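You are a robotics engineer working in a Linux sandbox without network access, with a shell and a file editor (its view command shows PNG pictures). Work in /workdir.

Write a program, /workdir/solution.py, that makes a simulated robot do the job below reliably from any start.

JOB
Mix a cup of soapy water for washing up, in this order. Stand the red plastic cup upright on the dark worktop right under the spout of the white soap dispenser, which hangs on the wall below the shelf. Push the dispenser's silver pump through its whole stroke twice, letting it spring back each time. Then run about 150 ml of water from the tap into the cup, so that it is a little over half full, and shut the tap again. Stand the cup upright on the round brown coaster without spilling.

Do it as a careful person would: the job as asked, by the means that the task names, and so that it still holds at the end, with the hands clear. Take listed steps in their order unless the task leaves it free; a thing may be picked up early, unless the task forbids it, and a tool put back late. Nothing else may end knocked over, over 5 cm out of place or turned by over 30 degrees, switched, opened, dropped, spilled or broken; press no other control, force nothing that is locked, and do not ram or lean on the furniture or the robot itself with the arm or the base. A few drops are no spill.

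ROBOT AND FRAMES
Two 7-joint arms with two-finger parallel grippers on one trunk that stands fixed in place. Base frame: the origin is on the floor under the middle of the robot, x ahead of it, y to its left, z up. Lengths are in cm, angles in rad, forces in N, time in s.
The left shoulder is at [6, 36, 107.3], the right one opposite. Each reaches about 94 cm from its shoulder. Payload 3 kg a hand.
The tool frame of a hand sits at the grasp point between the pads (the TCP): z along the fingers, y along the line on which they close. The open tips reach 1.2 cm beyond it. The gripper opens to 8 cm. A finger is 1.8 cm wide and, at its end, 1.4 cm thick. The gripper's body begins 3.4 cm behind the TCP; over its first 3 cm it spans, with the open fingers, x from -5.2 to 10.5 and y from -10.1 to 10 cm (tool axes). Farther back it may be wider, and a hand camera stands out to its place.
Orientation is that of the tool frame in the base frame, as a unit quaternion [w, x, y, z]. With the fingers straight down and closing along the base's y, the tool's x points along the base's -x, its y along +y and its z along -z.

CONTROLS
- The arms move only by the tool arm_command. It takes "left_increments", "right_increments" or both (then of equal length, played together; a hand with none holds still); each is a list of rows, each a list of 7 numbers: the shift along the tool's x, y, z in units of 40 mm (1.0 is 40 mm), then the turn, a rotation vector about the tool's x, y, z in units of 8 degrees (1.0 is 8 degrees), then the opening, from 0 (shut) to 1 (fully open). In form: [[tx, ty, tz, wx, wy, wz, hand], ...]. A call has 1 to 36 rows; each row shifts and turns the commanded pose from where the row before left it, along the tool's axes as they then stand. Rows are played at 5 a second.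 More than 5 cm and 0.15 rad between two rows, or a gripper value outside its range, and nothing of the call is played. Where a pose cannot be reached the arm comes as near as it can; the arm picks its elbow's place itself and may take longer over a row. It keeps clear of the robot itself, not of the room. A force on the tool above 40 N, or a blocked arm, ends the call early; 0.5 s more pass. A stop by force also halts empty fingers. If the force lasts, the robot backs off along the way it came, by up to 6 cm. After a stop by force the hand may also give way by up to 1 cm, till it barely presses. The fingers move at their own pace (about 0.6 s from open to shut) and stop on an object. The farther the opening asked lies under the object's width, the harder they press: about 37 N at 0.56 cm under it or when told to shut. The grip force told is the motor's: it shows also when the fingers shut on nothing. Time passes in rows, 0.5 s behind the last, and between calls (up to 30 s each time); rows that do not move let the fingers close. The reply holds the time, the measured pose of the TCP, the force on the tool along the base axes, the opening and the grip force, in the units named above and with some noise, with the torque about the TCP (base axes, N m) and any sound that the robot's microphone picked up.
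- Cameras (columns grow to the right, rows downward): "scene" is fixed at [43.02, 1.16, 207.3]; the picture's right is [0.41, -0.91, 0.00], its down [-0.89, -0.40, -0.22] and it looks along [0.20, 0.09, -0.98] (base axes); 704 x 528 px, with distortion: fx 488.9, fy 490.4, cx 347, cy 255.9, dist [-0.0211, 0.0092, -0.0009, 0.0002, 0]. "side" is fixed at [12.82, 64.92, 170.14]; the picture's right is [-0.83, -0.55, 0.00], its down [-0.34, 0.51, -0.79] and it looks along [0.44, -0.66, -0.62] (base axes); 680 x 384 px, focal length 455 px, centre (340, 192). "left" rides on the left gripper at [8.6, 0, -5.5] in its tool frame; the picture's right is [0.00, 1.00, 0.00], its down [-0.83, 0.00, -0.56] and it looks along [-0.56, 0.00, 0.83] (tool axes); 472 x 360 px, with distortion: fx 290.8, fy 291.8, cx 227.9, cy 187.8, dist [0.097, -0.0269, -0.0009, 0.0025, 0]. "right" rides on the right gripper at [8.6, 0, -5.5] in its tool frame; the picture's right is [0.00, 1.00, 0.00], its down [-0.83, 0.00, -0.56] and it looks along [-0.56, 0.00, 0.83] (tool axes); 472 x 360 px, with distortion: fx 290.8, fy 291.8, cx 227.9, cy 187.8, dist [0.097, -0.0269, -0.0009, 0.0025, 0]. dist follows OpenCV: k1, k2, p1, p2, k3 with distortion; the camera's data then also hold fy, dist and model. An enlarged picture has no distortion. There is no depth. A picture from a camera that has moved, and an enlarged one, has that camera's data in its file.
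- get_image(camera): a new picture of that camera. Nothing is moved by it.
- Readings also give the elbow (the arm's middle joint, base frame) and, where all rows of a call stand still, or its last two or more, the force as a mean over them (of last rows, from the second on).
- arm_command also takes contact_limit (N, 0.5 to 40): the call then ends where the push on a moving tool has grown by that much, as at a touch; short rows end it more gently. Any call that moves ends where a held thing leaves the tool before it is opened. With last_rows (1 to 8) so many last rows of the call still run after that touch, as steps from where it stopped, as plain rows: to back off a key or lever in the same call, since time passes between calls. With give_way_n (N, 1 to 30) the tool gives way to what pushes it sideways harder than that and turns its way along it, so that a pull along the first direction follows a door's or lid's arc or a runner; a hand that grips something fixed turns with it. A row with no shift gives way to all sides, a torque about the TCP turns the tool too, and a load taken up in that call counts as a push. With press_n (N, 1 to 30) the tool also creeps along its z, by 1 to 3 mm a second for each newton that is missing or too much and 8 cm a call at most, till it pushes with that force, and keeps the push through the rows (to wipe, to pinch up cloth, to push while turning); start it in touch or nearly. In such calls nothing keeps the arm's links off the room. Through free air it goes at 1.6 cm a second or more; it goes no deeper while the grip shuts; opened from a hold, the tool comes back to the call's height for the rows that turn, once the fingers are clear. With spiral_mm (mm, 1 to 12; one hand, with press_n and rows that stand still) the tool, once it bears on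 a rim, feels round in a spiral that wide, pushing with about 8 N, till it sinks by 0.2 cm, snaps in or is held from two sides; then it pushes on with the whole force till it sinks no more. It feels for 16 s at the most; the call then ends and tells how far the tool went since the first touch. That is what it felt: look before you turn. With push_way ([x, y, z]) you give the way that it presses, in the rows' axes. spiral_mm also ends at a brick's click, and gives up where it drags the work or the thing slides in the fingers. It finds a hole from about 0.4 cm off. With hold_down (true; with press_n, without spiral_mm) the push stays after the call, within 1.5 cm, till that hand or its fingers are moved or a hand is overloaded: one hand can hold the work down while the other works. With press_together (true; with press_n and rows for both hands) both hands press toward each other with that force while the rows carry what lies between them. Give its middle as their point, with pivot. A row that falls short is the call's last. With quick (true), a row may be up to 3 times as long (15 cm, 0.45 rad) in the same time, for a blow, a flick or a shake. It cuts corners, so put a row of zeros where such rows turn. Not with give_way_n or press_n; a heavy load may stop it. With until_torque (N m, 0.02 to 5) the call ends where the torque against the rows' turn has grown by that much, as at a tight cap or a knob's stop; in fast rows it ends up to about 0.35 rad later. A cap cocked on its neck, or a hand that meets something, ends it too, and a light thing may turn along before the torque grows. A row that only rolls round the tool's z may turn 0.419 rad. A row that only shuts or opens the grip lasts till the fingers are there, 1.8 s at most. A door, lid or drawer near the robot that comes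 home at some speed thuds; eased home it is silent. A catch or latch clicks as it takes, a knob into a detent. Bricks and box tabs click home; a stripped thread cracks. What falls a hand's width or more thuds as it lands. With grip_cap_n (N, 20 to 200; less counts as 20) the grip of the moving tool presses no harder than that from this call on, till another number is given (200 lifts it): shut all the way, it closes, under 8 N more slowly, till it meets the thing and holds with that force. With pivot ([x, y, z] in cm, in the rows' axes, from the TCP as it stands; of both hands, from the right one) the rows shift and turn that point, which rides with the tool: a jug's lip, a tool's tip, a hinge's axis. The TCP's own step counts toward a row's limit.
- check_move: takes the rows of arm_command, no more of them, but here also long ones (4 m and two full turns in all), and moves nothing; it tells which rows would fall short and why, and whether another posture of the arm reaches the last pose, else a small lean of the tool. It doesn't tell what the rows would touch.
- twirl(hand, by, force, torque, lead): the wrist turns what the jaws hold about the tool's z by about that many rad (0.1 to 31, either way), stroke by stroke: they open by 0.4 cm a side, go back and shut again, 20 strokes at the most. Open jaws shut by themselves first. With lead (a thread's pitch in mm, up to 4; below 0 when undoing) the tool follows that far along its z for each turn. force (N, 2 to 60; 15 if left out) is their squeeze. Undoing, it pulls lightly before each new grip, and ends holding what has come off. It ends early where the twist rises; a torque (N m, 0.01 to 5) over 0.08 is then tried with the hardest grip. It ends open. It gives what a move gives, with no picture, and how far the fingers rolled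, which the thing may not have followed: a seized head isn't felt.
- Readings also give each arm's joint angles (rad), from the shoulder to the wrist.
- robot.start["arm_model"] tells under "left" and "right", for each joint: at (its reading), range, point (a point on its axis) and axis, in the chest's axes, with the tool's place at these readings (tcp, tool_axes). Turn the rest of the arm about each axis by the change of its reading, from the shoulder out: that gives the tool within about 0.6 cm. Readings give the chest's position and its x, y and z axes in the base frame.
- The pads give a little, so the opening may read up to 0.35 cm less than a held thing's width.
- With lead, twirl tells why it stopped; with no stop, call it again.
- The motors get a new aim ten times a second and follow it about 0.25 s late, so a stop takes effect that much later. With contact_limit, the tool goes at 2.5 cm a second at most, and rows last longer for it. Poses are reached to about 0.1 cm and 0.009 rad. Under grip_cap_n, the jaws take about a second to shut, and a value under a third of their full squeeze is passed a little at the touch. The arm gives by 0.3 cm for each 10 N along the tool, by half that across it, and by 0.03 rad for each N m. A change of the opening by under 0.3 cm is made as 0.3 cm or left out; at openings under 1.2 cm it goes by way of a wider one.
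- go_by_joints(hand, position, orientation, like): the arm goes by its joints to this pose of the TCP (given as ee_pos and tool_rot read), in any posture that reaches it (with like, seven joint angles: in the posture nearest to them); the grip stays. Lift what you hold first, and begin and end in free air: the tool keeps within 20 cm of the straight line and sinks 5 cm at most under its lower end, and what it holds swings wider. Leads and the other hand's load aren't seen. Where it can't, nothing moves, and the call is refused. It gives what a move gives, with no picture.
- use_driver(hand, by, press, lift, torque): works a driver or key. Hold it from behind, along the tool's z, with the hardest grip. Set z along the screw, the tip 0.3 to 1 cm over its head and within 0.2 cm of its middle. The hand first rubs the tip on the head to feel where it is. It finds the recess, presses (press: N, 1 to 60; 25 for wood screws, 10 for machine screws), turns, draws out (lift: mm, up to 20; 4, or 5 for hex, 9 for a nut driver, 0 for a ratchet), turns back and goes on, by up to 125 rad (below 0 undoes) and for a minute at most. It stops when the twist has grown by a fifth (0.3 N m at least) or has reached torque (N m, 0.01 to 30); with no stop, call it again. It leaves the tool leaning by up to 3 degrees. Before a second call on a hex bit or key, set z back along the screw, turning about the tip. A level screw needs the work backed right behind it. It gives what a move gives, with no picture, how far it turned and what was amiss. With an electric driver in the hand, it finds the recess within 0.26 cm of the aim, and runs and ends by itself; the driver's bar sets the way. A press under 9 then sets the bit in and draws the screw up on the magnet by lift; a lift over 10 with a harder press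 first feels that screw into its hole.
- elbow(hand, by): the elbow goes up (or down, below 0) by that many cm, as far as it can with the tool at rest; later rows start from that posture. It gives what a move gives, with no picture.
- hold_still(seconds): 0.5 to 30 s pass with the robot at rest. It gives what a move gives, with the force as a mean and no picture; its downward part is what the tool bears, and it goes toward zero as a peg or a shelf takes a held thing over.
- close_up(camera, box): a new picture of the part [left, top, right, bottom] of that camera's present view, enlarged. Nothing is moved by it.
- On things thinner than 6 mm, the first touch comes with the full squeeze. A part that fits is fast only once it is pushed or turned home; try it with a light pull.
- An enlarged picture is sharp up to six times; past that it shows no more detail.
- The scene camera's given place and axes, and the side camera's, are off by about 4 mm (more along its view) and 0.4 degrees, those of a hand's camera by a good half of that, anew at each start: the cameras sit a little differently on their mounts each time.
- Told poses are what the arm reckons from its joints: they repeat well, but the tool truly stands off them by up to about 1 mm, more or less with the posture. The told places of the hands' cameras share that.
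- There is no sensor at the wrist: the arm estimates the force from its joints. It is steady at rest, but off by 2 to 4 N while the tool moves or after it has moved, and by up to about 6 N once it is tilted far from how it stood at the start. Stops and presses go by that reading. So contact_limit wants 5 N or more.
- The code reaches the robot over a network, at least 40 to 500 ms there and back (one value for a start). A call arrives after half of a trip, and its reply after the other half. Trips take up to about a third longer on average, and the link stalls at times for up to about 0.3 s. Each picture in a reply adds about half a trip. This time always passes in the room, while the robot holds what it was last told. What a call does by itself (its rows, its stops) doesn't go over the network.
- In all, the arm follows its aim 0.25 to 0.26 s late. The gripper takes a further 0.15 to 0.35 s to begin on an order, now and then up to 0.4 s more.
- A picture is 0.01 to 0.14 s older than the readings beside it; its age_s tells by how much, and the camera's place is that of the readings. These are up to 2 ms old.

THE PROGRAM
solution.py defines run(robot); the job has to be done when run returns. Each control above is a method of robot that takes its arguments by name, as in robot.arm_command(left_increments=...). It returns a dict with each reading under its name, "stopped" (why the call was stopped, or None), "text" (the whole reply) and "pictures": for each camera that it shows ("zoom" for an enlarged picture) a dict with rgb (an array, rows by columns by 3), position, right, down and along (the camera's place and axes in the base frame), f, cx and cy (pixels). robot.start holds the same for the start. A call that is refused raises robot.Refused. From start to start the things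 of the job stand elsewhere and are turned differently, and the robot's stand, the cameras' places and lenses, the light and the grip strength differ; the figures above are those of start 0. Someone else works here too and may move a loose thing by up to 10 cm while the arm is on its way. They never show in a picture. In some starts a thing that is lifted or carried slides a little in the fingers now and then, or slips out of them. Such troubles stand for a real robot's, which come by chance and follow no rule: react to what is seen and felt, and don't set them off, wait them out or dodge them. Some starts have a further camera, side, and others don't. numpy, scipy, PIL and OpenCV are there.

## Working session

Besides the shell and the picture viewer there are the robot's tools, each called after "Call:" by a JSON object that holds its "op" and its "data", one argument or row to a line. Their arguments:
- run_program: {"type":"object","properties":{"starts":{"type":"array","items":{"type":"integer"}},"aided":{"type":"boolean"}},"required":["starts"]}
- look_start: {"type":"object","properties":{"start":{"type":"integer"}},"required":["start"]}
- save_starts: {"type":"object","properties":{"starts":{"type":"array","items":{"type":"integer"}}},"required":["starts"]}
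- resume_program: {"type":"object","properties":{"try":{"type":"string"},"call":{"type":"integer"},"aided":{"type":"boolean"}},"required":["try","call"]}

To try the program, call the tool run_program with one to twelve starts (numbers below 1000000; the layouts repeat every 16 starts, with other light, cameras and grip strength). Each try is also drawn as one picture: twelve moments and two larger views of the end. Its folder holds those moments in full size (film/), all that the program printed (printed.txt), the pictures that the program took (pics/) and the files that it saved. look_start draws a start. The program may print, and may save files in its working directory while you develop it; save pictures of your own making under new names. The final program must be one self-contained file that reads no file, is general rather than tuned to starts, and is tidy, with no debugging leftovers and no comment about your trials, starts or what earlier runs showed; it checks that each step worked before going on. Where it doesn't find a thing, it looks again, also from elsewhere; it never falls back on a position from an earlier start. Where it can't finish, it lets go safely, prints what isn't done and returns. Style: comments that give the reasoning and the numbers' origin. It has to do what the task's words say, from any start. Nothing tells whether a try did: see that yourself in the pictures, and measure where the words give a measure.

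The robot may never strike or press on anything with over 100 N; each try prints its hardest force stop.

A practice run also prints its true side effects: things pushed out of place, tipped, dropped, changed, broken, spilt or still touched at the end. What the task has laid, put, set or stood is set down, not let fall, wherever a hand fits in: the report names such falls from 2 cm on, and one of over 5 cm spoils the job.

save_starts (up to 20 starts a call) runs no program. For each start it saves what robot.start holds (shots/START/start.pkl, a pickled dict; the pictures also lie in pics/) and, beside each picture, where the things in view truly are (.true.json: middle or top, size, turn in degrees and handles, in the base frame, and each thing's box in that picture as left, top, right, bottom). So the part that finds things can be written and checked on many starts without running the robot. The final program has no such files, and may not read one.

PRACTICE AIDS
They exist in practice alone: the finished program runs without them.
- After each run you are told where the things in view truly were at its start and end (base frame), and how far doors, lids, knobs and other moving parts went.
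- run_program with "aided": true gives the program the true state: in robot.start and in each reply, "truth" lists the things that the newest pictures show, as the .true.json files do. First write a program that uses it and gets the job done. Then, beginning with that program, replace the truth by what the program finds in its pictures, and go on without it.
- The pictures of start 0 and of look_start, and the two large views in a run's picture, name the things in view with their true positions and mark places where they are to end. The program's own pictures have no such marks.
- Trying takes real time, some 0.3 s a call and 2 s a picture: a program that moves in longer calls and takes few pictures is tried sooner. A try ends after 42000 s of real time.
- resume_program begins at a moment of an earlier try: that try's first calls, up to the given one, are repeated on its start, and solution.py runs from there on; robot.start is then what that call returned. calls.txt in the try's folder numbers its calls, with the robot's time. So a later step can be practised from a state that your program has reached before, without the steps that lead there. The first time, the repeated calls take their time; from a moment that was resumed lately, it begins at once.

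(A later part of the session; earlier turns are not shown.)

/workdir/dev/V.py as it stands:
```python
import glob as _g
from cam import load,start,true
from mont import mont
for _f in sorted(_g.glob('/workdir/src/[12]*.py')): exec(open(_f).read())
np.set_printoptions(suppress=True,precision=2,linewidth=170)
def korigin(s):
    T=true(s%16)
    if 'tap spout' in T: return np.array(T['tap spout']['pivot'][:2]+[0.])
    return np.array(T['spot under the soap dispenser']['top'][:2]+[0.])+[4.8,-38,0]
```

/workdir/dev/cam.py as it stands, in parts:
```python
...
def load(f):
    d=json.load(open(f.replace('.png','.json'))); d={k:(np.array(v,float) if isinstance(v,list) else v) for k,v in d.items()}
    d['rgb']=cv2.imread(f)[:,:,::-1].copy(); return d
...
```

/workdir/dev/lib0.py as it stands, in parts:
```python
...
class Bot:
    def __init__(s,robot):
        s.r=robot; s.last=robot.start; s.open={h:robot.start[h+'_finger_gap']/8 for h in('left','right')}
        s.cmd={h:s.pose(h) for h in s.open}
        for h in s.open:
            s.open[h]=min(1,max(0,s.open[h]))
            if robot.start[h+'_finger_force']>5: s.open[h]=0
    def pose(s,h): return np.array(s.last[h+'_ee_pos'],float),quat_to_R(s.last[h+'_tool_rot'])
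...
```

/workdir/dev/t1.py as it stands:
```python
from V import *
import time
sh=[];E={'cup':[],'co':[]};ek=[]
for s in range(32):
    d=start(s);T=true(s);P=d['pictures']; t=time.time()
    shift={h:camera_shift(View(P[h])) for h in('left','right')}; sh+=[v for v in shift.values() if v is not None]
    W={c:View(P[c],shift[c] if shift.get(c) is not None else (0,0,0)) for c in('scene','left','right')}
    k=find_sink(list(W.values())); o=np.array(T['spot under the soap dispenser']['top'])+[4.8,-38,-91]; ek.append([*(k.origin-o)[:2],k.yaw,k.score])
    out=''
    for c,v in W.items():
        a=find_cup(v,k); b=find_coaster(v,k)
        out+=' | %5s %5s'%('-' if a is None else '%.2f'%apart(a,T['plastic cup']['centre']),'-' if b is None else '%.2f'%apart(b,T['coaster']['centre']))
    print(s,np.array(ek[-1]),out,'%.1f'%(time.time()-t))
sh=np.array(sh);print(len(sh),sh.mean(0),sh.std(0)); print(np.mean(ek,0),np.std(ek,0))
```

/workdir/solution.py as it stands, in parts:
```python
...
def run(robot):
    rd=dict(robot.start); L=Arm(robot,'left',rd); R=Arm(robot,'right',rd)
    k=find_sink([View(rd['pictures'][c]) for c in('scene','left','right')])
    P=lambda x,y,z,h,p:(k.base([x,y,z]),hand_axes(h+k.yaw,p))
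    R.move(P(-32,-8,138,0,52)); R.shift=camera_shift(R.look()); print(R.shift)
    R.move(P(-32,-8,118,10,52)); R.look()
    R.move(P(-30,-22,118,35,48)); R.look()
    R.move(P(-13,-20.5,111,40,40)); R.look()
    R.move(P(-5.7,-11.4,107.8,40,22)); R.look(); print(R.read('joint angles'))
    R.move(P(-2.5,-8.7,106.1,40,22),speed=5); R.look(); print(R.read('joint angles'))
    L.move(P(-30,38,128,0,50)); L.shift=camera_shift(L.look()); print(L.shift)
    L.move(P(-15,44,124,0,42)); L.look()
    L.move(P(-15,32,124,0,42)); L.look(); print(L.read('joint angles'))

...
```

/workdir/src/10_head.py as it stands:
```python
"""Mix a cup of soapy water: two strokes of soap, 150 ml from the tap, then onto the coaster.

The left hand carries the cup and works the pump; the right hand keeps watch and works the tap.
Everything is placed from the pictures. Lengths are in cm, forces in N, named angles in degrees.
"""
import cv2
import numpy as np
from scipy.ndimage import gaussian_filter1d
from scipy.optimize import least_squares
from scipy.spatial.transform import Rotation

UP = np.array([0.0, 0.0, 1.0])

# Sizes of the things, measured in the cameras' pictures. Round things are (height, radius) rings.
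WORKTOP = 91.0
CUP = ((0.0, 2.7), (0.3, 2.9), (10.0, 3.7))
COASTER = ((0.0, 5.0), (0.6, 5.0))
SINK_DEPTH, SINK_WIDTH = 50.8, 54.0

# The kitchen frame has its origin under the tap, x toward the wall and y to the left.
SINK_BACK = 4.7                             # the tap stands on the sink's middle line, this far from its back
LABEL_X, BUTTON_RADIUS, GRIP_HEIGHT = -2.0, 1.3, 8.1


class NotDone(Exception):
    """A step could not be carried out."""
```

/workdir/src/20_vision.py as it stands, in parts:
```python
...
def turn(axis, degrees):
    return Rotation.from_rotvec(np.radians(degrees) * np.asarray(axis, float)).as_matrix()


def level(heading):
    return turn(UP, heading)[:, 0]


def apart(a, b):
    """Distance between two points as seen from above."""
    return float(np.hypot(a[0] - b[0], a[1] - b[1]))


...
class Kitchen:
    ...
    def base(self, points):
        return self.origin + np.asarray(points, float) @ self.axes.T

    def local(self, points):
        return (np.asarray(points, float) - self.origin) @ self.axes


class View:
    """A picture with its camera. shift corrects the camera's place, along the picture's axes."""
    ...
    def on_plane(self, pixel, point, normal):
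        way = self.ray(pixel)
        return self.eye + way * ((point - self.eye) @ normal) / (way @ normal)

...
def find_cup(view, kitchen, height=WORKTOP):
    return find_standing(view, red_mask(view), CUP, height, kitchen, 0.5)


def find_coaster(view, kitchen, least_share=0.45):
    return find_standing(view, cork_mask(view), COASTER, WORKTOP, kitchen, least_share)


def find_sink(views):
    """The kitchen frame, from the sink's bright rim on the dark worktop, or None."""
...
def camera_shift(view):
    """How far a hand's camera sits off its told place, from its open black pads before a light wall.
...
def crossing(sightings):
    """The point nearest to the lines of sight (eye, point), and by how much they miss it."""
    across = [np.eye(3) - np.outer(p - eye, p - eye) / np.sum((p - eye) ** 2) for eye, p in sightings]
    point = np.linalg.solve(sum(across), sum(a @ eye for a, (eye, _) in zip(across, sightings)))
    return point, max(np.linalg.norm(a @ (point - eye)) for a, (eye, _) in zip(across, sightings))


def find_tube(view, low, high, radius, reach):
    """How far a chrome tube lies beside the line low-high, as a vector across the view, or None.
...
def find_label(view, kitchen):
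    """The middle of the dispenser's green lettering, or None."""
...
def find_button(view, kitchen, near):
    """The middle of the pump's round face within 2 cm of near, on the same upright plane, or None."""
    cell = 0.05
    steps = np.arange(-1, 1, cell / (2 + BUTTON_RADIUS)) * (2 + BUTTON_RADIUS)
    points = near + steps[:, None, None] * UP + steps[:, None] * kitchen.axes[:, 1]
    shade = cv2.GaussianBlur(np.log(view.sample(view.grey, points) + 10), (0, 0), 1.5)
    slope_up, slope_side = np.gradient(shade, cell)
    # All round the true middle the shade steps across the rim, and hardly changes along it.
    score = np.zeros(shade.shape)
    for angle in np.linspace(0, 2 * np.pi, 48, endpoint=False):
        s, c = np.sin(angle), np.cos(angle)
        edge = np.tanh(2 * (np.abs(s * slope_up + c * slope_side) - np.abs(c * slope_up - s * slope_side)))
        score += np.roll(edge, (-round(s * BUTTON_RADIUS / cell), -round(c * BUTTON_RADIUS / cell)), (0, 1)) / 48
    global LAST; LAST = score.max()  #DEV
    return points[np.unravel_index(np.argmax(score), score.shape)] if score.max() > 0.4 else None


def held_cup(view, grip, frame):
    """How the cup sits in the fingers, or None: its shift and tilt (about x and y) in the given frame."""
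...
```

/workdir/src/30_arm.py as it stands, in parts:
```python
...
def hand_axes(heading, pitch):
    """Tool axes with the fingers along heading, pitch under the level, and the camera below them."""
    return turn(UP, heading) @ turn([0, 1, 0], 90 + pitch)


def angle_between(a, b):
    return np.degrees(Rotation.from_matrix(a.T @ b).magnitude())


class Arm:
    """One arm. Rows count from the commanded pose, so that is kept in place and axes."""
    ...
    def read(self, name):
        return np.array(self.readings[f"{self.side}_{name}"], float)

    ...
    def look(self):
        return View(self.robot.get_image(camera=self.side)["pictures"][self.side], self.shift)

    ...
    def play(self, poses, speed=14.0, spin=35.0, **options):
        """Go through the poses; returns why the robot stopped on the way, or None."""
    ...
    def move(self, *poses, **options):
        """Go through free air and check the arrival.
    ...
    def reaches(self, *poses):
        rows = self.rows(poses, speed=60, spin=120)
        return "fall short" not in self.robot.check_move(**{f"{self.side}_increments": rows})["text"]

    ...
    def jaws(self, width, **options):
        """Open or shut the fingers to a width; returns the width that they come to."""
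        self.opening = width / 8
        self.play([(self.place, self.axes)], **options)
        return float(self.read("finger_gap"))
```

```bash
cd /workdir && python3 - <<'E'
p='src/10_head.py'; s=open(p).read()
a=s.index("# The kitchen frame has"); b=s.index("class NotDone")
s=s[:a]+'''# The kitchen frame has its origin under the tap, x toward the wall and y to the left. The fittings'
# places in it tell where to look for them; the hands go by what the cameras then find there.
SINK_BACK = 4.7                             # the tap stands on the sink's middle line, this far from its back
WALL_X, RACK_Y, LABEL_X = 6.4, 51.5, -2.0
LANE_Y = 37.0                               # middle of the strip of worktop between the sink and the rack
NOZZLE = ((-19.0, 0.0, 112.0), (-19.0, 0.0, 116.0), 1.2)       # chrome tubes: lower end, upper end, radius
LEVER = ((0.0, -6.25, 99.5), (0.0, -6.55, 106.0), 0.55)
HANDLE, LEVER_ARM = (0.0, -6.5, 104.8), 8.6                    # where the lever is held, and how far over its pivot
BUTTON_FROM_LABEL, BUTTON_RADIUS, STROKE = (-2.0, 0.0, -6.7), 1.3, 1.1
SOAP_AHEAD = 0.8                            # the dispenser's spout ends this far before the pump's face

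# The cup is held from the side near its rim, so that it hangs upright and its mouth stays open to
# the tap. At this pitch the hand's camera clears the worktop and the wrist clears both spouts.
PITCH, GRIP_HEIGHT, GRIP_AHEAD = 42.0, 8.1, 0.8
WATER, ML_PER_NEWTON = 150.0, 1000 / 9.81


'''+s[b:]
open(p,'w').write(s)
p='src/20_vision.py'; s=open(p).read()
s=s.replace("""    global LAST; LAST = score.max()  #DEV
    return points[np.unravel_index(np.argmax(score), score.shape)] if score.max() > 0.4 else None""","""    score[np.hypot(steps, steps[:, None]) > 2] = 0
    global LAST; LAST = score.max()  #DEV
    return points[np.unravel_index(np.argmax(score), score.shape)] if score.max() > 0.35 else None""")
open(p,'w').write(s)
p='src/30_arm.py'; s=open(p).read()
s=s.rstrip()+'''

    def force(self):
        return self.read("ft_force")

    def press_home(self, stop, way, axes, doubt):
        """Push a moving part along way against its end stop, which the TCP meets within doubt of stop.

        A rigid stop met at over 0.1 cm/s trips the force guard, so the last bit is crept. Up to
        there each step is the way that is left, which also makes up for the arm's give under load.
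        Returns whether the hand came to a stand at the stop, with the push rising.
        """
        lefts = [(stop - self.pose()[0]) @ way]
        for _ in range(30):
            step = max(lefts[-1] - doubt, 0.1)
            tripped = self.play([(self.place + step * way, axes)], speed=1.2 if step > 0.1 else 0.085, spin=10)
            lefts.append((stop - self.pose()[0]) @ way)
            trace('   home', round(step, 2), round(lefts[-1], 2), self.force(), tripped)  #DEV
            stands = len(lefts) > 3 and lefts[-4] - lefts[-1] < 0.07       # three steps of 0.1 cm add about 9 N
            if tripped or np.linalg.norm(self.force()) > 33 or (stands and lefts[-1] < doubt):
                break
        return abs(min(lefts)) < doubt + 0.1


'''
open(p,'w').write(s)
E
cat > src/40_job.py <<'E'
# ---------------------------------------------------------------- the job

class Slipped(NotDone):
    """The cup has left the fingers."""


class Job:
    def __init__(self, robot):
        self.robot, self.readings = robot, dict(robot.start)
        self.left, self.right = (Arm(robot, side, self.readings) for side in ("left", "right"))
        self.home_joints = self.left.read("joint angles")
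        self.kitchen = self.nozzle = self.button = self.spot = None
        self.lever_sightings = []
        self.handle = None          # the right hand's pose with the tap shut, while it holds the lever
        self.cup = self.coaster = self.coaster_moved = None
        self.seat = None            # how the cup looked in the fingers when taken, while it is held
        self.slide = np.zeros(5)    # how it has shifted and tilted in them since
        self.heading = 0.0
        self.sponge = np.empty((0, 3))

    def pose(self, x, y, z, heading, pitch):
        return self.kitchen.base([x, y, z]), hand_axes(self.kitchen.yaw + heading, pitch)

    def fixed_views(self):
        for camera in ("scene", "side"):
            if camera in self.robot.start["pictures"]:
                yield View(self.robot.get_image(camera=camera)["pictures"][camera])

    def aloft(self, place):
        """A place nearby where the left hand is over the cup and the rack, and before the dispenser."""
        x, y, z = self.kitchen.local(place)
        return self.kitchen.base([min(x, -14), y, max(z, 113)])

    def travel(self, place, axes):
        self.left.move((self.aloft(self.left.place), self.left.axes), (self.aloft(place), axes), (place, axes))

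    # ------------------------------------------------------------ looking round

    def find_kitchen(self):
        self.kitchen = find_sink([View(self.robot.start["pictures"][side]) for side in ("left", "right")])
        for step in ([5, -8, 3], [-5, 12, 0]):
            if self.kitchen is None:
                for arm in (self.left, self.right):
                    arm.move((arm.place + step, arm.axes))
                self.kitchen = find_sink([self.left.look(), self.right.look()]) or find_sink(list(self.fixed_views()))
        if self.kitchen is None:
            raise NotDone("the sink is not to be seen")

    def calibrated_look(self, arm, x, y, z, heading):
        """Face the wall, correct the hand camera's place by its pads, and give the picture."""
        for rise in (0, 4, 8):
            arm.move(self.pose(x, y, z + rise, heading, 51))
            view = arm.look()
            shift = camera_shift(view)
            if shift is not None:
                arm.shift, view.eye = shift, view.eye + shift @ view.axes
                return view
        raise NotDone(f"the {arm.side} camera does not show the fingers")

    def sight_tube(self, view, tube):
        """A line of sight to the middle of a part of the tap, in a list that is empty if it isn't seen."""
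        low, high = self.kitchen.base(tube[:2])
        aside = find_tube(view, low, high, tube[2], reach=1 + tube[2])
        return [] if aside is None else [(view.eye, (low + high) / 2 + aside)]

    def find_tap(self):
        self.right.move(self.pose(-36, -8, 136, 0, 55))
        views = [self.calibrated_look(self.right, -32, -8, 118, 10)]
        for viewpoint in ((-30, -22, 118, 44, 48), (-33, -15, 119, 25, 50), (-26, -25, 117, 50, 48)):
            self.right.move(self.pose(*viewpoint))
            views.append(self.right.look())
            sightings = [s for view in views for s in self.sight_tube(view, NOZZLE)]
            self.lever_sightings = [s for view in views for s in self.sight_tube(view, LEVER)]
            if len(sightings) > 1 and len(self.lever_sightings) > 1:
                self.nozzle = crossing(sightings)[0]
                return
        raise NotDone("the tap is not to be seen")

    def locate_button(self, near):
        """The pump's face, from two pictures 12 cm apart."""
        x, y, z = self.kitchen.local(near)
        self.left.jaws(8)
        for back in (11, 14, 9):
            sightings = []
            for aside in (6, -6):
                self.left.move(self.pose(x - back, y + aside, z + 2, 0, PITCH))
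                view = self.left.look()
                sightings.append((view.eye, find_button(view, self.kitchen, near)))
            if all(point is not None for _, point in sightings):
                button, miss = crossing(sightings)
                if miss < 0.25 and np.linalg.norm(button - near) < 2:
                    return button
        raise NotDone("the pump is not to be seen")

    def find_dispenser(self):
        label = find_label(self.calibrated_look(self.left, -30, LANE_Y, 128, 0), self.kitchen)
        for aside in (-8, 8):
            if label is None:
                self.left.move(self.pose(-22, LANE_Y + aside, 130, 0, PITCH))
                label = find_label(self.left.look(), self.kitchen)
        if label is None:
            raise NotDone("the soap dispenser is not to be seen")
        self.button = self.locate_button(label + self.kitchen.axes @ BUTTON_FROM_LABEL)
        self.spot = np.append((self.button - SOAP_AHEAD * level(self.kitchen.yaw))[:2], WORKTOP)

    def survey(self):
        """Find the cup, the coaster and the sponge from above, with the left hand empty."""
        self.left.move((self.aloft(self.left.place), self.left.axes))
        self.cup = self.coaster = None
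        for x, y, pitch in ((-41, LANE_Y, 106), (-30, LANE_Y + 6, 92), (-41, LANE_Y - 8, 120)):
            place, axes = self.pose(x, y, 132, 0, pitch)
            # Rows let the elbow wander; high up here there is room to bring it back.
            self.left.move((place + 8 * level(self.kitchen.yaw), hand_axes(self.kitchen.yaw + 15, 70)))
            self.left.swing(place, axes, self.home_joints)
            view = self.left.look()
            if self.cup is None:
                self.cup = find_cup(view, self.kitchen)
                self.sponge = np.array([view.on_plane(pixel, (WORKTOP + SPONGE_HEIGHT) * UP, UP)
                                        for patch in outlines(green_mask(view), 200) for pixel in patch[::8]])
            if self.coaster is None:
                self.coaster = find_coaster(view, self.kitchen)
            if self.cup is not None and self.coaster is not None:
                trace('survey', self.cup, self.coaster)  #DEV
                return
        raise NotDone("no upright cup is to be seen" if self.cup is None else "the coaster is not to be seen")

    def look_round(self):
        self.find_kitchen()
        self.find_tap()
        self.find_dispenser()
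        trace('kitchen', self.kitchen.origin, self.kitchen.yaw, 'nozzle', self.nozzle, 'button', self.button)  #DEV
        self.survey()

    # ------------------------------------------------------------ handling the cup

    def by_cup(self, foot, heading, back=0.0):
        """The left hand's pose with the cup upright at foot, or that far behind it and a little higher."""
        frame = turn(UP, self.kitchen.yaw + heading) @ turn([*self.slide[3:], 0], 1).T
        axes = frame @ hand_axes(0, PITCH)
        grip = foot + GRIP_HEIGHT * UP - frame @ self.slide[:3]
        return grip - GRIP_AHEAD * axes[:, 2] - back * frame[:, 0] + max(back - 3, 0) / 2 * UP, axes

    def headings(self, foot):
        """Headings for the hand at this place, those first that keep its 20 cm wide body off rack and wall."""
        x, y, _ = self.kitchen.local(foot)

        def merit(heading):         # the body's ends are balls of 2.5 cm, 4.7 cm behind the cup and 7.8 cm aside
            ends = np.array([[-4.7, 7.8, 0], [-4.7, -7.8, 0]]) @ turn(UP, heading).T + [x, y, 0]
            return min(RACK_Y - ends[0, 1], WALL_X - ends[1, 0], 5.3) - 0.01 * abs(heading - 10)

        return sorted(range(0, 100, 10), key=merit, reverse=True)

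    def heading_for(self, foot):
        for heading in self.headings(foot):
            place, axes = self.by_cup(foot, heading, back=9)
            if self.left.reaches((self.aloft(place), axes), (place, axes), self.by_cup(foot, heading)):
                return heading
        raise NotDone(f"the left hand does not reach {foot.round()}")

    def face_cup(self):
        """Bring the open hand 9 cm behind the cup and place the cup from there."""
        for _ in range(4):
            place, axes = self.by_cup(self.cup, self.heading, back=9)
            if np.linalg.norm(place - self.left.place) > 2 or angle_between(axes, self.left.axes) > 15:
                self.heading = self.heading_for(self.cup)
                self.travel(*self.by_cup(self.cup, self.heading, back=9))
            seen = find_cup(self.left.look(), self.kitchen, self.floor(self.cup))
            trace('face', self.heading, seen)  #DEV
            if seen is None:
                self.survey()
                continue
            self.cup, moved = seen, apart(seen, self.cup)
            if moved < 2:
                return
        raise NotDone("the cup does not stay where it is seen")

    def floor(self, place):
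        return WORKTOP + COASTER[1][0] * (apart(place, self.coaster) < COASTER[1][1])

    def take_cup(self):
        for _ in range(4):
            self.face_cup()
            # A last look with the fingers beside the cup, before they close on it.
            if not self.left.play([self.by_cup(self.cup, self.heading, back) for back in (3, 0)], speed=6):
                self.left.move(self.by_cup(self.cup, self.heading), speed=3)
                between = self.cup_in_fingers()
                if between is not None and np.abs(between[:2]).max() < 1.8:
                    if 6.5 < self.left.jaws(0, grip_cap_n=20) < 7.6:        # the softest grip: the wall is thin
                        self.seat = self.cup_in_fingers()
                        trace('seat', between, self.seat)  #DEV
                        if self.seat is not None:
                            return
            self.let_go()
        raise NotDone("the cup could not be gripped")

    def cup_in_fingers(self):
        view = self.left.look()
        place, axes = self.left.pose()
        return held_cup(view, place + GRIP_AHEAD * axes[:, 2], axes @ hand_axes(0, PITCH).T)

    def check_hold(self):
        if self.left.read("finger_gap") < 5.5 or self.left.read("finger_force") < 4:
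            raise Slipped("the cup slipped out of the fingers")

    def measure_slide(self):
        seen = self.cup_in_fingers()
        trace('slide', None if seen is None else seen - self.seat)  #DEV
        if seen is None:
            raise Slipped("the cup is not seen in the fingers")

    def carry(self, *poses, speed=9.0):
        try:
            self.left.move(*poses, speed=speed, spin=25)
        finally:
            self.check_hold()

    def held_foot(self):
        return self.left.pose()[0] - self.by_cup(np.zeros(3), self.heading)[0]

    def carry_to(self, goal, heading):
        """Carry the cup low, by way of the strip beside the sink, till it hangs 1.7 cm over the worktop at goal."""
        start = self.held_foot()
        x, y, _ = self.kitchen.local([start, goal]).T
        route = [(start, self.heading), (goal, heading)]
        if min(y) < SINK_WIDTH / 2 - 8 < max(y):          # round the plug, turning clear of rack and tap
            route[1:1] = [(self.kitchen.base([-24, 30, 0]), 10), (self.kitchen.base([-24, 14, 0]), -40)][::1 if y[0] > y[1] else -1]
        track = np.vstack([np.linspace(a, b, 20) for (a, _), (b, _) in zip(route, route[1:])])
        crosses = any(apart(point, edge) < 5 for edge in self.sponge for point in track)
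        high = WORKTOP + (SPONGE_HEIGHT + 1 if crosses else 1.7)
        if high > start[2] + 0.5:
            self.carry(self.by_cup(np.append(start[:2], high), self.heading), speed=4)
        self.carry(*[self.by_cup(np.append(point[:2], high), way) for point, way in route[1:]],
                   self.by_cup(np.append(goal[:2], WORKTOP + 1.7), heading))
        self.heading = heading

    def let_go(self):
        """Open the fingers and draw them back from round the cup."""
        self.left.jaws(8)
        self.seat, self.slide = None, np.zeros(5)
        place, axes = self.left.place, self.left.axes
        ahead = np.cross(axes[:, 1], UP)
        self.left.move((place - 3 * ahead + 0.3 * UP, axes), (place - 9 * ahead + 3 * UP, axes), speed=6)

    def set_down(self):
        """Lower the cup until it bears on what is under it."""
        foot = self.held_foot()
        foot[2] = self.floor(foot)
        self.carry(self.by_cup(foot + 0.5 * UP, self.heading), speed=3)
        touched = self.left.play([self.by_cup(foot - 1.0 * UP, self.heading)], speed=0.4, contact_limit=5)
        trace('down', self.held_foot() - foot, self.left.force(), bool(touched))  #DEV
        self.cup = foot
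        self.let_go()

    def with_cup(self, action):
        """Do something with the cup in hand; if it slips out, find it and take it again."""
        for _ in range(4):
            if self.seat is None:
                self.take_cup()
            try:
                return action()
            except Slipped as slip:
                print(f"Taking the cup again: {slip}.")
                self.let_go()
                self.survey()
        raise NotDone("the cup keeps slipping")

    def stand_cup(self, goal):
        def bring():
            self.carry_to(goal, self.heading_for(goal))
            self.measure_slide()
            self.carry_to(goal, self.heading)
            self.set_down()

        for _ in range(3):
            self.with_cup(bring)
            self.face_cup()
            if apart(self.cup, goal) < 0.8:
                return
        raise NotDone("the cup does not stand where it was put")

    # ------------------------------------------------------------ making room

    def slide_coaster(self, shift):
        """Slide the coaster with two fingertips; it is too wide and too flat to be picked up."""
        goal = self.coaster + shift
        for _ in range(4):
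            (x, y, _), (goal_x, _, _), (cup_x, _, _) = self.kitchen.local([self.coaster, goal, self.cup])
            if apart(self.coaster, goal) < 0.8:
                return
            if cup_x > min(x, goal_x) - 17:             # the hand's camera sweeps 12 cm behind the fingers
                self.stand_cup(self.kitchen.base([min(x, goal_x) - 20, LANE_Y - 2, WORKTOP]))
            # Leaning this far, with the fingers 9 cm off the wall, the wrist passes before the dispenser.
            tips, axes = self.pose(min(x, -3), min(y, RACK_Y - 11.5), WORKTOP + COASTER[1][0] + 1.4, 0, 67)
            self.left.opening = 3 / 8
            self.travel(tips - 5 * axes[:, 2], axes)
            self.left.move((tips + 0.4 * UP, axes), speed=4)
            touched = self.left.play([(tips - 0.3 * UP, axes)], speed=0.1, contact_limit=5)
            trace('drag', self.left.pose()[0] - tips, self.left.force(), touched)  #DEV
            self.left.play([(self.left.place + goal - self.coaster, self.left.axes)], speed=2.5,
                           press_n=8, push_way=(-UP @ axes).tolist())
            trace('dragged', self.left.pose()[0] - tips, self.left.force())  #DEV
            self.left.move((self.left.place - 5 * axes[:, 2], axes), speed=6)
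            self.left.opening = 1.0
            self.survey()
        raise NotDone("the coaster does not slide")

    def clear_spot(self):
        """The cup has to stand on the worktop itself, so a coaster under the spout is drawn forward."""
        room = COASTER[0][1] + CUP[1][1] + 0.5
        if apart(self.coaster, self.spot) < room:
            x, y, _ = (self.coaster - self.spot) @ self.kitchen.axes
            before = self.coaster
            self.slide_coaster(-(x + np.sqrt((room + 1) ** 2 - y ** 2)) * level(self.kitchen.yaw))
            self.coaster_moved = self.coaster - before

    # ------------------------------------------------------------ the steps

    def pump(self):
        """One whole stroke with the shut fingertips, which reach 1.5 cm ahead of the TCP."""
        ahead, axes = level(self.kitchen.yaw), hand_axes(self.kitchen.yaw, PITCH)
        touch = self.button - 1.5 * ahead + 0.3 * UP
        self.left.move((self.aloft(self.left.place), self.left.axes), (touch - 7 * ahead, axes))
        self.left.jaws(0)
        self.left.move((touch - 0.6 * ahead, axes), speed=5)
        home = self.left.press_home(touch + STROKE * ahead, ahead, axes, doubt=0.45)
        self.left.move((touch - 4 * ahead, axes), speed=3)
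        if not home:
            raise NotDone("the pump did not go through its stroke")
        back = (self.locate_button(self.button) - self.button) @ ahead
        trace('sprang', round(back, 2))  #DEV
        if back > 0.6:
            raise NotDone("the pump did not spring back")

    def add_soap(self):
        self.clear_spot()
        self.stand_cup(self.spot)
        for _ in range(2):
            self.pump()
        self.survey()
        if self.coaster_moved is not None and np.linalg.norm(self.coaster_moved) > 4:
            self.slide_coaster(-self.coaster_moved * (1 - 1.5 / np.linalg.norm(self.coaster_moved)))

    def grip_lever(self):
        """Take the lever from the right front, where the wrist keeps off the spout, which swivels at a touch."""
        axes = hand_axes(self.kitchen.yaw + 40, 22)
        middle = self.kitchen.base(LEVER[:2]).mean(axis=0)
        self.right.move(self.pose(-13, -20.5, 111, 40, 35))
        for back in (8, 5, 6.5):
            handle = self.kitchen.base(HANDLE) + crossing(self.lever_sightings)[0] - middle
            self.right.move((handle - back * axes[:, 2], axes), speed=8)
            close = self.sight_tube(self.right.look(), LEVER)
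            self.lever_sightings += 4 * close           # from a third of the range it counts for more
            if close and back < 8:
                break
        else:
            raise NotDone("the tap's lever is not to be seen")
        handle = self.kitchen.base(HANDLE) + crossing(self.lever_sightings)[0] - middle
        self.right.jaws(3.2)                            # wider, a finger would meet the tap's riser
        self.right.move((handle - 0.3 * axes[:, 2], axes), speed=3)
        gap = self.right.jaws(0, grip_cap_n=30)
        self.handle = self.right.pose()
        trace('lever', handle, gap, self.right.force())  #DEV
        if not 0.7 < gap < 1.7:
            raise NotDone("the tap's lever is not in the fingers")

    def open_tap(self, degrees):
        place, axes = self.handle
        swing = turn(-self.kitchen.axes[:, 1], degrees)
        if self.right.play([(place + LEVER_ARM * (swing @ UP - UP), swing @ axes)], speed=1.5, spin=10):
            raise NotDone("the tap's lever does not move")

    def shut_tap(self):
        place, axes = self.handle
        self.right.press_home(place, level(self.kitchen.yaw), axes, doubt=0.15)

    def leave_lever(self):
        self.right.play([self.handle], speed=1.5)
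        self.right.jaws(3.2)
        place, axes = self.handle
        self.handle = None
        self.right.move((place - 7 * axes[:, 2], axes), speed=5)
        self.right.move(self.pose(-13, -20.5, 111, 40, 35), self.pose(-30, -22, 118, 44, 48))

    def weigh(self):
        """The time, and the left hand's load in ml. Only differences with both arms at rest mean anything."""
        self.readings.update(self.robot.hold_still(seconds=0.8))
        self.check_hold()
        return self.readings["clock"] - 0.4, -self.left.read("mean force")[2] * ML_PER_NEWTON

    def run_water(self):
        """Run a thin stream and add it up by its weight.

        Every move resets the force reading by up to 60 ml, so the flow is measured at rest and
        bridged over the moves. It grows by about 1.6 ml/s a degree; a stiff lever lags behind.
        """
        volume, flow, since = 0.0, 0.0, self.readings["clock"]
        for degrees in np.arange(4, 14, 1.0):
            self.open_tap(degrees)
            loads = [self.weigh() for _ in range(5)]
            before, flow = flow, np.polyfit(*np.transpose(loads), 1)[0]
            volume += (before + flow) / 2 * (loads[0][0] - since) + flow * (loads[-1][0] - loads[0][0])
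            since = loads[-1][0]
            trace('open', degrees, round(flow, 2), round(volume), self.right.pose()[0] - self.handle[0], self.right.force())  #DEV
            if flow > 2.5:
                break
        else:
            raise NotDone("no water arrives in the cup")
        volume -= flow * (loads[-1][0] - loads[0][0])
        while volume + flow * (loads[-1][0] - loads[0][0] + SHUTTING) < WATER:
            loads.append(self.weigh())
            flow = np.polyfit(*np.transpose(loads), 1)[0]
            if flow < 1:
                raise NotDone("the water has stopped arriving in the cup")
        trace('full', round(flow, 2), round(volume + flow * (loads[-1][0] - loads[0][0])))  #DEV

    def add_water(self):
        # The stream falls 1.3 cm beyond the cup's middle, well clear of the gripper behind it.
        goal = self.nozzle - 1.3 * level(self.kitchen.yaw + TAP_HEADING)

        def bring():
            self.carry_to(goal, TAP_HEADING)
            self.measure_slide()
            self.carry_to(goal, TAP_HEADING)

        self.with_cup(bring)
        self.grip_lever()
        self.run_water()
        for _ in range(3):
            self.shut_tap()
            self.right.play([self.handle], speed=1.5)
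            drip = np.polyfit(*np.transpose([self.weigh() for _ in range(8)]), 1)[0]
            trace('drip', round(drip, 2))  #DEV
            if drip < 0.6:
                self.leave_lever()
                return
        raise NotDone("the tap still runs")

    def serve(self):
        def bring():
            for _ in range(4):
                self.carry_to(self.coaster, self.heading_for(self.coaster))
                self.measure_slide()
                seen = find_coaster(self.left.look(), self.kitchen, 0.1)
                trace('coaster', seen, [find_coaster(view, self.kitchen, 0.2) for view in self.fixed_views()])  #DEV
                break
            self.carry_to(self.coaster, self.heading)
            self.set_down()

        self.with_cup(bring)
        self.survey()
        dev_level(self)  #DEV

    def let_go_safely(self):
        """Shut the tap if it is in hand, and put the cup down on the worktop if it is."""
        def put_down():
            x = -22 if self.kitchen.local(self.coaster)[0] < -31 or self.kitchen.local(self.coaster)[0] > -13 else -40
            self.carry_to(self.kitchen.base([x, LANE_Y - 3, WORKTOP]), 10)
            self.set_down()

        steps = [self.shut_tap, self.leave_lever] * (self.handle is not None) + [put_down] * (self.seat is not None)
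        for step in steps:
            try:
                step()
            except (NotDone, self.robot.Refused) as trouble:
                print(f"While letting go: {trouble}.")


def run(robot):
    job = Job(robot)
    steps = [("finding the things", job.look_round), ("two strokes of soap into the cup", job.add_soap),
             ("150 ml of water into the cup", job.add_water), ("the cup onto the coaster", job.serve)]
    for number, (_, step) in enumerate(steps):
        try:
            step()
        except (NotDone, robot.Refused) as trouble:
            print(f"Stopped: {trouble}. Not done: {', '.join(name for name, _ in steps[number:])}.")
            job.let_go_safely()
            return
    print("Done: the cup of soapy water stands on the coaster.")
E
python3 - <<'E'
p='/workdir/src/10_head.py'; s=open(p).read()
s=s.replace("SINK_DEPTH, SINK_WIDTH = 50.8, 54.0","SINK_DEPTH, SINK_WIDTH, SPONGE_HEIGHT = 50.8, 54.0, 3.2")
s=s.replace("WATER, ML_PER_NEWTON = 150.0, 1000 / 9.81","TAP_HEADING = -55.0\nWATER, ML_PER_NEWTON = 150.0, 1000 / 9.81\nSHUTTING = 2.5")
open(p,'w').write(s)
E
cat > dev/log.py <<'E'


# ---- DEV logging wrapper
import pickle as _pk
_TR=[]
def trace(*a):
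    _TR.append(f'[{SPY.n} t{SPY.t:.0f}] '+' '.join(str(x) for x in a))
def dev_level(job):
    for h,p,b in ((0,100,17),(0,118,8)):
        x,y,_=job.kitchen.local(job.cup)
        try:
            job.left.move(job.pose(min(x-b+8,-15),y,120,h,p)); job.left.look()
        except NotDone: pass
class _Spy:
    def __init__(s, r): s.r=r; s.start=r.start; s.Refused=r.Refused; s.log=[]; s.n=0; s.t=0
    def __getattr__(s, name):
        f=getattr(s.r,name)
        def call(**k):
            s.n+=1
            try: rep=f(**k)
            except s.r.Refused as e: trace('REFUSED',name,e); raise
            s.t=rep.get('clock',s.t)
            s.log.append((s.n,name,{a:(b if 'incre' not in a else len(b)) for a,b in k.items()},{a:b for a,b in rep.items() if a!='pictures'}))
            if rep.get('stopped') and 'as much as was asked' not in rep['stopped']: trace('  STOP',rep['stopped'][:160])
            if 'chest axes' in rep['text']:
                rest=[l for l in rep['text'].split('chest axes')[1].split('\n')[1:] if l and not l.startswith('stop') and 'mean force' not in l]
                if rest: trace('  NOTE',rest)
            return rep
        return call
_run=run
def run(robot):
    global SPY
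    SPY=_Spy(robot); np.set_printoptions(suppress=True,precision=2,linewidth=170)
    try: _run(SPY)
    finally:
        _pk.dump(SPY.log,open('log.pkl','wb')); open('trace.txt','w').write('\n'.join(_TR)+'\n')
E
cat > dev/build.sh <<'E'
cd /workdir
if [ "$1" = final ]; then cat src/[1-9]*.py | grep -v '#DEV' > solution.py; else cat src/[1-9]*.py dev/log.py > solution.py; fi
python3 -m py_compile solution.py && python3 -m pyflakes solution.py 2>/dev/null; wc -l solution.py
E
grep -n "find_sink" dev/t1.py; sh dev/build.sh
```

```text
8:    k=find_sink(list(W.values())); o=np.array(T['spot under the soap dispenser']['top'])+[4.8,-38,-91]; ek.append([*(k.origin-o)[:2],k.yaw,k.score])
984 solution.py
```

Call:
{"op": "run_program", "data": {
  "starts": [0,8,13],
  "aided": true
}}

```text
start 0: the program ran to its end; ended at 289 s after 169 calls; force stops 1, the hardest at 40 N; side effects: none; picture: runs/009_start0/film.png
truly, at the start (base frame, cm): plastic cup middle [44.4, 17.7, 96.0], turned 91.0 degrees; spot under the soap dispenser top [78.0, 21.0, 91.0], turned -90.0 degrees; dish soap pump middle [79.4, 21.0, 121.9], slid to -0.0 (shut 0.0, open 1.1); coaster middle [62.9, 25.2, 91.3], turned 157.0 degrees; tap spout middle [75.0, -17.0, 118.2], turned to 0.0 degrees (shut 0.0, open 60.0)
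truly, at the end (base frame, cm): plastic cup middle [62.7, 24.9, 96.6], turned 121.0 degrees; spot under the soap dispenser top [78.0, 21.0, 91.0], turned -90.0 degrees; dish soap pump middle [79.4, 21.0, 121.9], slid to -0.0 (shut 0.0, open 1.1); coaster middle [62.9, 25.2, 91.3], turned 157.0 degrees; sponge middle [51.6, 33.0, 92.6]; tap spout middle [75.0, -17.0, 118.2], turned to 0.0 degrees (shut 0.0, open 60.0); tap lever middle [82.8, -23.0, 98.2], turned to 1.1 degrees (shut 0.0, open 40.0); dish rack middle [72.6, 55.0, 97.3], turned -90.0 degrees; plug middle [82.2, 2.0, 92.6], turned -90.0 degrees; kitchen timer middle [75.6, 38.0, 158.7], turned -90.0 degrees; tumbler middle [77.6, 28.0, 161.6], turned -90.0 degrees; tumbler middle [77.6, 19.0, 161.6], turned -90.0 degrees; ice tub lid middle [57.0, -75.0, 94.3], turned -90.0 degrees
truly, parts that move: dish soap pump slides from 0 (shut) to 11 (open) mm: -0 at the start, -0 to 11 on the way, -0 at the end; tap spout turns from 0 (shut) to 60 (open) degrees: 0 at the start, 0 to 0 on the way, 0 at the end; tap lever turns from 0 (shut) to 40 (open) degrees: 0 at the start, 0 to 4.6 on the way, 1.1 at the end
Done: the cup of soapy water stands on the coaster.

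start 8: the program ran to its end; ended at 140 s after 62 calls; force stops 0; side effects: none; picture: runs/009_start8/film.png
truly, at the start (base frame, cm): plastic cup middle [35.1, 11.3, 96.0], turned -23.0 degrees; spot under the soap dispenser top [73.0, 16.0, 91.0], turned -90.0 degrees; dish soap pump middle [74.4, 16.0, 121.9], slid to -0.0 (shut 0.0, open 1.1); coaster middle [78.1, 17.3, 91.3], turned 13.0 degrees; tumbler middle [72.6, 23.0, 161.6], turned -90.0 degrees; tumbler middle [72.6, 14.0, 161.6], turned -90.0 degrees; tumbler middle [72.6, 5.0, 161.6], turned -90.0 degrees
truly, at the end (base frame, cm): plastic cup middle [35.1, 11.3, 96.0], turned -23.0 degrees; spot under the soap dispenser top [73.0, 16.0, 91.0], turned -90.0 degrees; dish soap pump middle [74.4, 16.0, 121.9], slid to -0.0 (shut 0.0, open 1.1); coaster middle [75.4, 17.1, 91.3], turned 12.0 degrees; tap spout middle [70.0, -22.0, 118.2], turned to 0.0 degrees (shut 0.0, open 60.0); tap lever middle [77.8, -28.0, 98.2], turned to 0.0 degrees (shut 0.0, open 40.0); sponge middle [46.3, 28.0, 92.6]
truly, parts that move: dish soap pump slides from 0 (shut) to 11 (open) mm: -0 at the start, -0 to -0 on the way, -0 at the end; tap spout turns from 0 (shut) to 60 (open) degrees: 0 at the start, 0 to 0 on the way, 0 at the end; tap lever turns from 0 (shut) to 40 (open) degrees: 0 at the start, 0 to 0 on the way, 0 at the end
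Stopped: the coaster does not slide. Not done: two strokes of soap into the cup, 150 ml of water into the cup, the cup onto the coaster.

start 13: the program ran to its end; ended at 270 s after 166 calls; force stops 0; side effects: none; picture: runs/009_start13/film.png
truly, at the start (base frame, cm): plastic cup middle [27.0, 18.5, 96.0], turned 71.0 degrees; spot under the soap dispenser top [73.0, 26.0, 91.0], turned -90.0 degrees; dish soap pump middle [74.4, 26.0, 121.9], slid to -0.0 (shut 0.0, open 1.1); coaster middle [53.8, 31.6, 91.3], turned 171.0 degrees; tumbler middle [72.6, 33.0, 161.6], turned -90.0 degrees; tumbler middle [72.6, 24.0, 161.6], turned -90.0 degrees; tumbler middle [72.6, 15.0, 161.6], turned -90.0 degrees
truly, at the end (base frame, cm): plastic cup middle [53.6, 31.1, 96.6], turned 92.0 degrees; spot under the soap dispenser top [73.0, 26.0, 91.0], turned -90.0 degrees; dish soap pump middle [74.4, 26.0, 121.9], slid to -0.0 (shut 0.0, open 1.1); coaster middle [53.8, 31.6, 91.3], turned 171.0 degrees; sponge middle [33.1, 38.0, 92.6]; tap spout middle [70.0, -12.0, 118.2], turned to -0.0 degrees (shut 0.0, open 60.0); dish rack middle [54.3, 59.9, 97.3], turned -90.0 degrees; plug middle [77.2, 7.0, 92.6], turned -90.0 degrees; tap lever middle [77.8, -18.0, 98.2], turned to 1.1 degrees (shut 0.0, open 40.0)
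truly, parts that move: dish soap pump slides from 0 (shut) to 11 (open) mm: -0 at the start, -0 to 11 on the way, -0 at the end; tap spout turns from 0 (shut) to 60 (open) degrees: 0 at the start, 0 to 0 on the way, -0 at the end; tap lever turns from 0 (shut) to 40 (open) degrees: 0 at the start, 0 to 4.6 on the way, 1.1 at the end
Stopped: the left arm was stopped in row 8 (left hand): the arm was blocked (forearm on something outside); the commanded pose is now the measured one. Not done: the cup onto the coaster.
```

```bash
cd /workdir && cut -c1-200 runs/009_start0/trace.txt; echo; cut -c1-200 runs/009_start8/trace.txt; echo;  grep -v ' home' runs/009_start13/trace.txt | cut -c1-200
```

```text
[12 t17] kitchen [ 82.7 -17.5   0. ] 0.0 nozzle [ 64.04 -16.96 113.95] button [ 78.79  20.96 121.82]
[17 t24] survey [44.4  17.52 91.  ] [62.76 24.96 91.  ]
[20 t29] face 10 [36.8  14.11 91.  ]
[23 t33] face 10 [36.63 14.09 91.  ]
[29 t41] seat [ 0.7   0.03 -0.45  0.13  6.05] [ 0.73  0.02 -0.46  0.18  6.66]
[33 t49] slide [ 0.06 -0.05 -0.06 -0.45 -0.13]
[36 t56] down [ 0.1   0.   -0.03] [-0.1 -1.2  0.2] True
[39 t60] face 10 [78.43 21.   91.  ]
[43 t71]    home 1.17 0.69 [-8.9 -0.7  0.3] None
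[44 t72]    home 0.24 0.51 [-11.7  -0.9   1. ] None
[45 t74]    home 0.1 0.49 [-11.9  -0.8   0.5] None
[46 t76]    home 0.1 0.41 [-12.8  -0.4   0.9] None
[47 t78]    home 0.1 0.34 [-13.2  -0.8   0.7] None
[48 t80]    home 0.1 0.3 [-14.1  -0.9   0.6] None
[49 t82]    home 0.1 0.24 [-15.2   0.4  -0.2] None
[50 t84]    home 0.1 0.15 [-16.5   0.   -0.8] None
[51 t87]    home 0.1 0.11 [-16.8   0.   -1. ] None
[52 t89]   STOP stopped in row 6 (left hand): the force on the tool passed its limit at 40 N (the readings are from after the stop); the commanded pose is now the measured one
[52 t89]    home 0.1 0.25 [-14.1   1.1  -0.3] stopped in row 6 (left hand): the force on the tool passed its limit at 40 N (the readings are from after the stop); the commanded pose is now the measure
[59 t98] sprang 0.09
[63 t109]    home 1.22 0.67 [-9.3 -0.7 -1.5] None
[64 t110]    home 0.22 0.51 [-11.5  -0.7  -1.8] None
[65 t112]    home 0.1 0.43 [-12.5  -0.5  -1.4] None
[66 t114]    home 0.1 0.38 [-12.9  -0.8  -1.4] None
[67 t116]    home 0.1 0.31 [-13.8  -0.6  -2.9] None
[68 t118]    home 0.1 0.25 [-14.7  -0.2  -2.7] None
[69 t120]    home 0.1 0.19 [-15.5  -0.4  -2.6] None
[70 t122]    home 0.1 0.15 [-16.2   0.1  -2.9] None
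[71 t124]    home 0.1 0.09 [-17.    0.7  -3.2] None
[72 t126]    home 0.1 0.02 [-17.6   0.8  -3.2] None
[73 t128]    home 0.1 0.01 [-23.    2.   -3.4] None
[74 t130]    home 0.1 0.01 [-22.8   2.   -3.6] None
[75 t132]    home 0.1 0.01 [-26.2   1.6  -3.9] None
[82 t142] sprang 0.08
[87 t150] survey [77.33 20.84 91.  ] [62.79 25.   91.  ]
[91 t156] face 10 [78.41 21.   91.  ]
[96 t163] seat [ 0.48  0.02 -1.17  0.46  3.89] [ 0.54 -0.05 -1.13  0.16  4.76]
[99 t172] slide [ 0.57  0.12  0.33 -1.5   4.02]
[109 t188] lever [ 82.64 -23.62 104.81] 1.17 [-5.3  1.1  0.4]
[115 t198] open 4.0 5.19 42 [-0.64  0.   -0.06] [ 1.   2.7 -0.9]
[126 t216] full 5.26 139
[127 t218]    home 0.52 0.33 [-7.6  2.3 -1.2] None
[128 t219]    home 0.18 0.24 [-11.6   1.6  -0.6] None
[129 t221]    home 0.1 0.2 [-12.1   1.5  -0.5] None
[130 t223]    home 0.1 0.16 [-13.1   2.6   1.4] None
[131 t225]    home 0.1 0.04 [-14.1   1.8   1.7] None
[132 t227]    home 0.1 -0.05 [-15.2   1.7   1.8] None
[133 t229]    home 0.1 -0.05 [-15.    1.9   1.7] None
[134 t231]    home 0.1 -0.06 [-18.9   3.    3.3] None
[135 t233]    home 0.1 -0.06 [-21.8   1.9   3.4] None
[144 t248] drip 0.36
[152 t265] slide [-0.07 -0.02 -0.12  0.12 -1.57]
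[155 t265] coaster [62.3  24.58 91.  ] [None, array([62.82, 24.35, 91.  ])]
[158 t273] down [0.05 0.05 0.08] [ 0.6  0.  -0.8] True
[165 t284] survey [63.05 24.75 91.  ] [62.76 24.93 91.  ]

[12 t15] kitchen [ 77.7 -22.    0. ] 0.0 nozzle [ 59.35 -21.72 113.94] button [ 73.97  16.09 121.83]
[17 t22] survey [34.97 11.3  91.  ] [77.85 17.14 91.  ]
[21 t36] drag [-0.09  0.05  0.05] [-1.2 -0.8  0.7] stopped in row 24 (left hand): the force on the tool changed by as much as was asked; the commanded pose now lies on the row's line, as far along as 
[22 t42] dragged [-13.57   0.09  -0.54] [8.9 2.4 9.5]
[29 t52] survey [34.94 11.29 91.  ] [77.52 17.09 91.  ]
[32 t67] drag [-0.06  0.2   0.05] [-1.5 -1.1  1.4] stopped in row 32 (left hand): the force on the tool changed by as much as was asked; the commanded pose now lies on the row's line, as far along as 
[33 t73] dragged [-13.41   0.26  -0.55] [6.3 0.9 7.7]
[40 t83] survey [34.93 11.35 91.  ] [76.59 17.09 91.  ]
[43 t96] drag [-0.15 -0.13  0.05] [-1.4  0.8  0.8] stopped in row 23 (left hand): the force on the tool changed by as much as was asked; the commanded pose now lies on the row's line, as far along as 
[44 t102] dragged [-12.46  -0.04  -0.53] [ 8.9  1.7 10.1]
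[51 t112] survey [34.94 11.3  91.  ] [75.98 17.06 91.  ]
[54 t124] drag [-0.14  0.11  0.05] [-1.1  0.1  1.1] stopped in row 21 (left hand): the force on the tool changed by as much as was asked; the commanded pose now lies on the row's line, as far along as
[55 t130] dragged [-12.05   0.19  -0.55] [9.3 1.7 6.9]
[62 t140] survey [34.98 11.29 91.  ] [75.09 16.91 91.  ]

[12 t15] kitchen [ 77.7 -12.    0. ] 0.0 nozzle [ 59.13 -11.77 113.96] button [ 73.7   26.13 121.87]
[17 t22] survey [27.08 18.47 91.  ] [53.81 31.52 91.  ]
[23 t27] face 30 [27.41 18.71 91.  ]
[29 t34] seat [ 0.87  0.07 -0.67  0.99  6.42] [ 0.91 -0.16 -0.63  1.21  7.12]
[33 t42] slide [-0.04  0.17  0.04 -1.34 -0.73]
[36 t48] down [-0.01  0.14  0.  ] [ 2.6  0.9 -0.3] True
[39 t52] face 10 [73.15 26.33 91.  ]
[64 t98] sprang 0.27
[88 t142] sprang -0.01
[93 t150] survey [72.23 26.19 91.  ] [53.83 31.53 91.  ]
[96 t154] face 10 [73.18 26.34 91.  ]
[101 t160] seat [ 0.68  0.04 -0.59  0.23  5.79] [ 0.67 -0.06 -0.58  0.63  6.15]
[104 t170] slide [ 0.49 -0.02 -0.13 -0.62  1.52]
[113 t184] lever [ 77.73 -18.41 104.8 ] 1.18 [ 0.8 -2.4  2.9]
[119 t193] open 4.0 4.1 30 [-0.64  0.01 -0.03] [-0.9  0.3  1.4]
[131 t211] full 5.4 139
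[150 t243] drip 0.05
[158 t259] slide [-0.19 -0.04 -0.42  2.09 -8.96]
[161 t259] coaster [53.21 30.87 91.  ] [None, array([53.55, 32.5 , 91.  ])]
[164 t266] down [ 0.04 -0.14 -0.03] [ 2.2 -0.2  0.3] True
[166 t269]   STOP stopped in row 8 (left hand): the arm was blocked (forearm on something outside); the commanded pose is now the measured one
```

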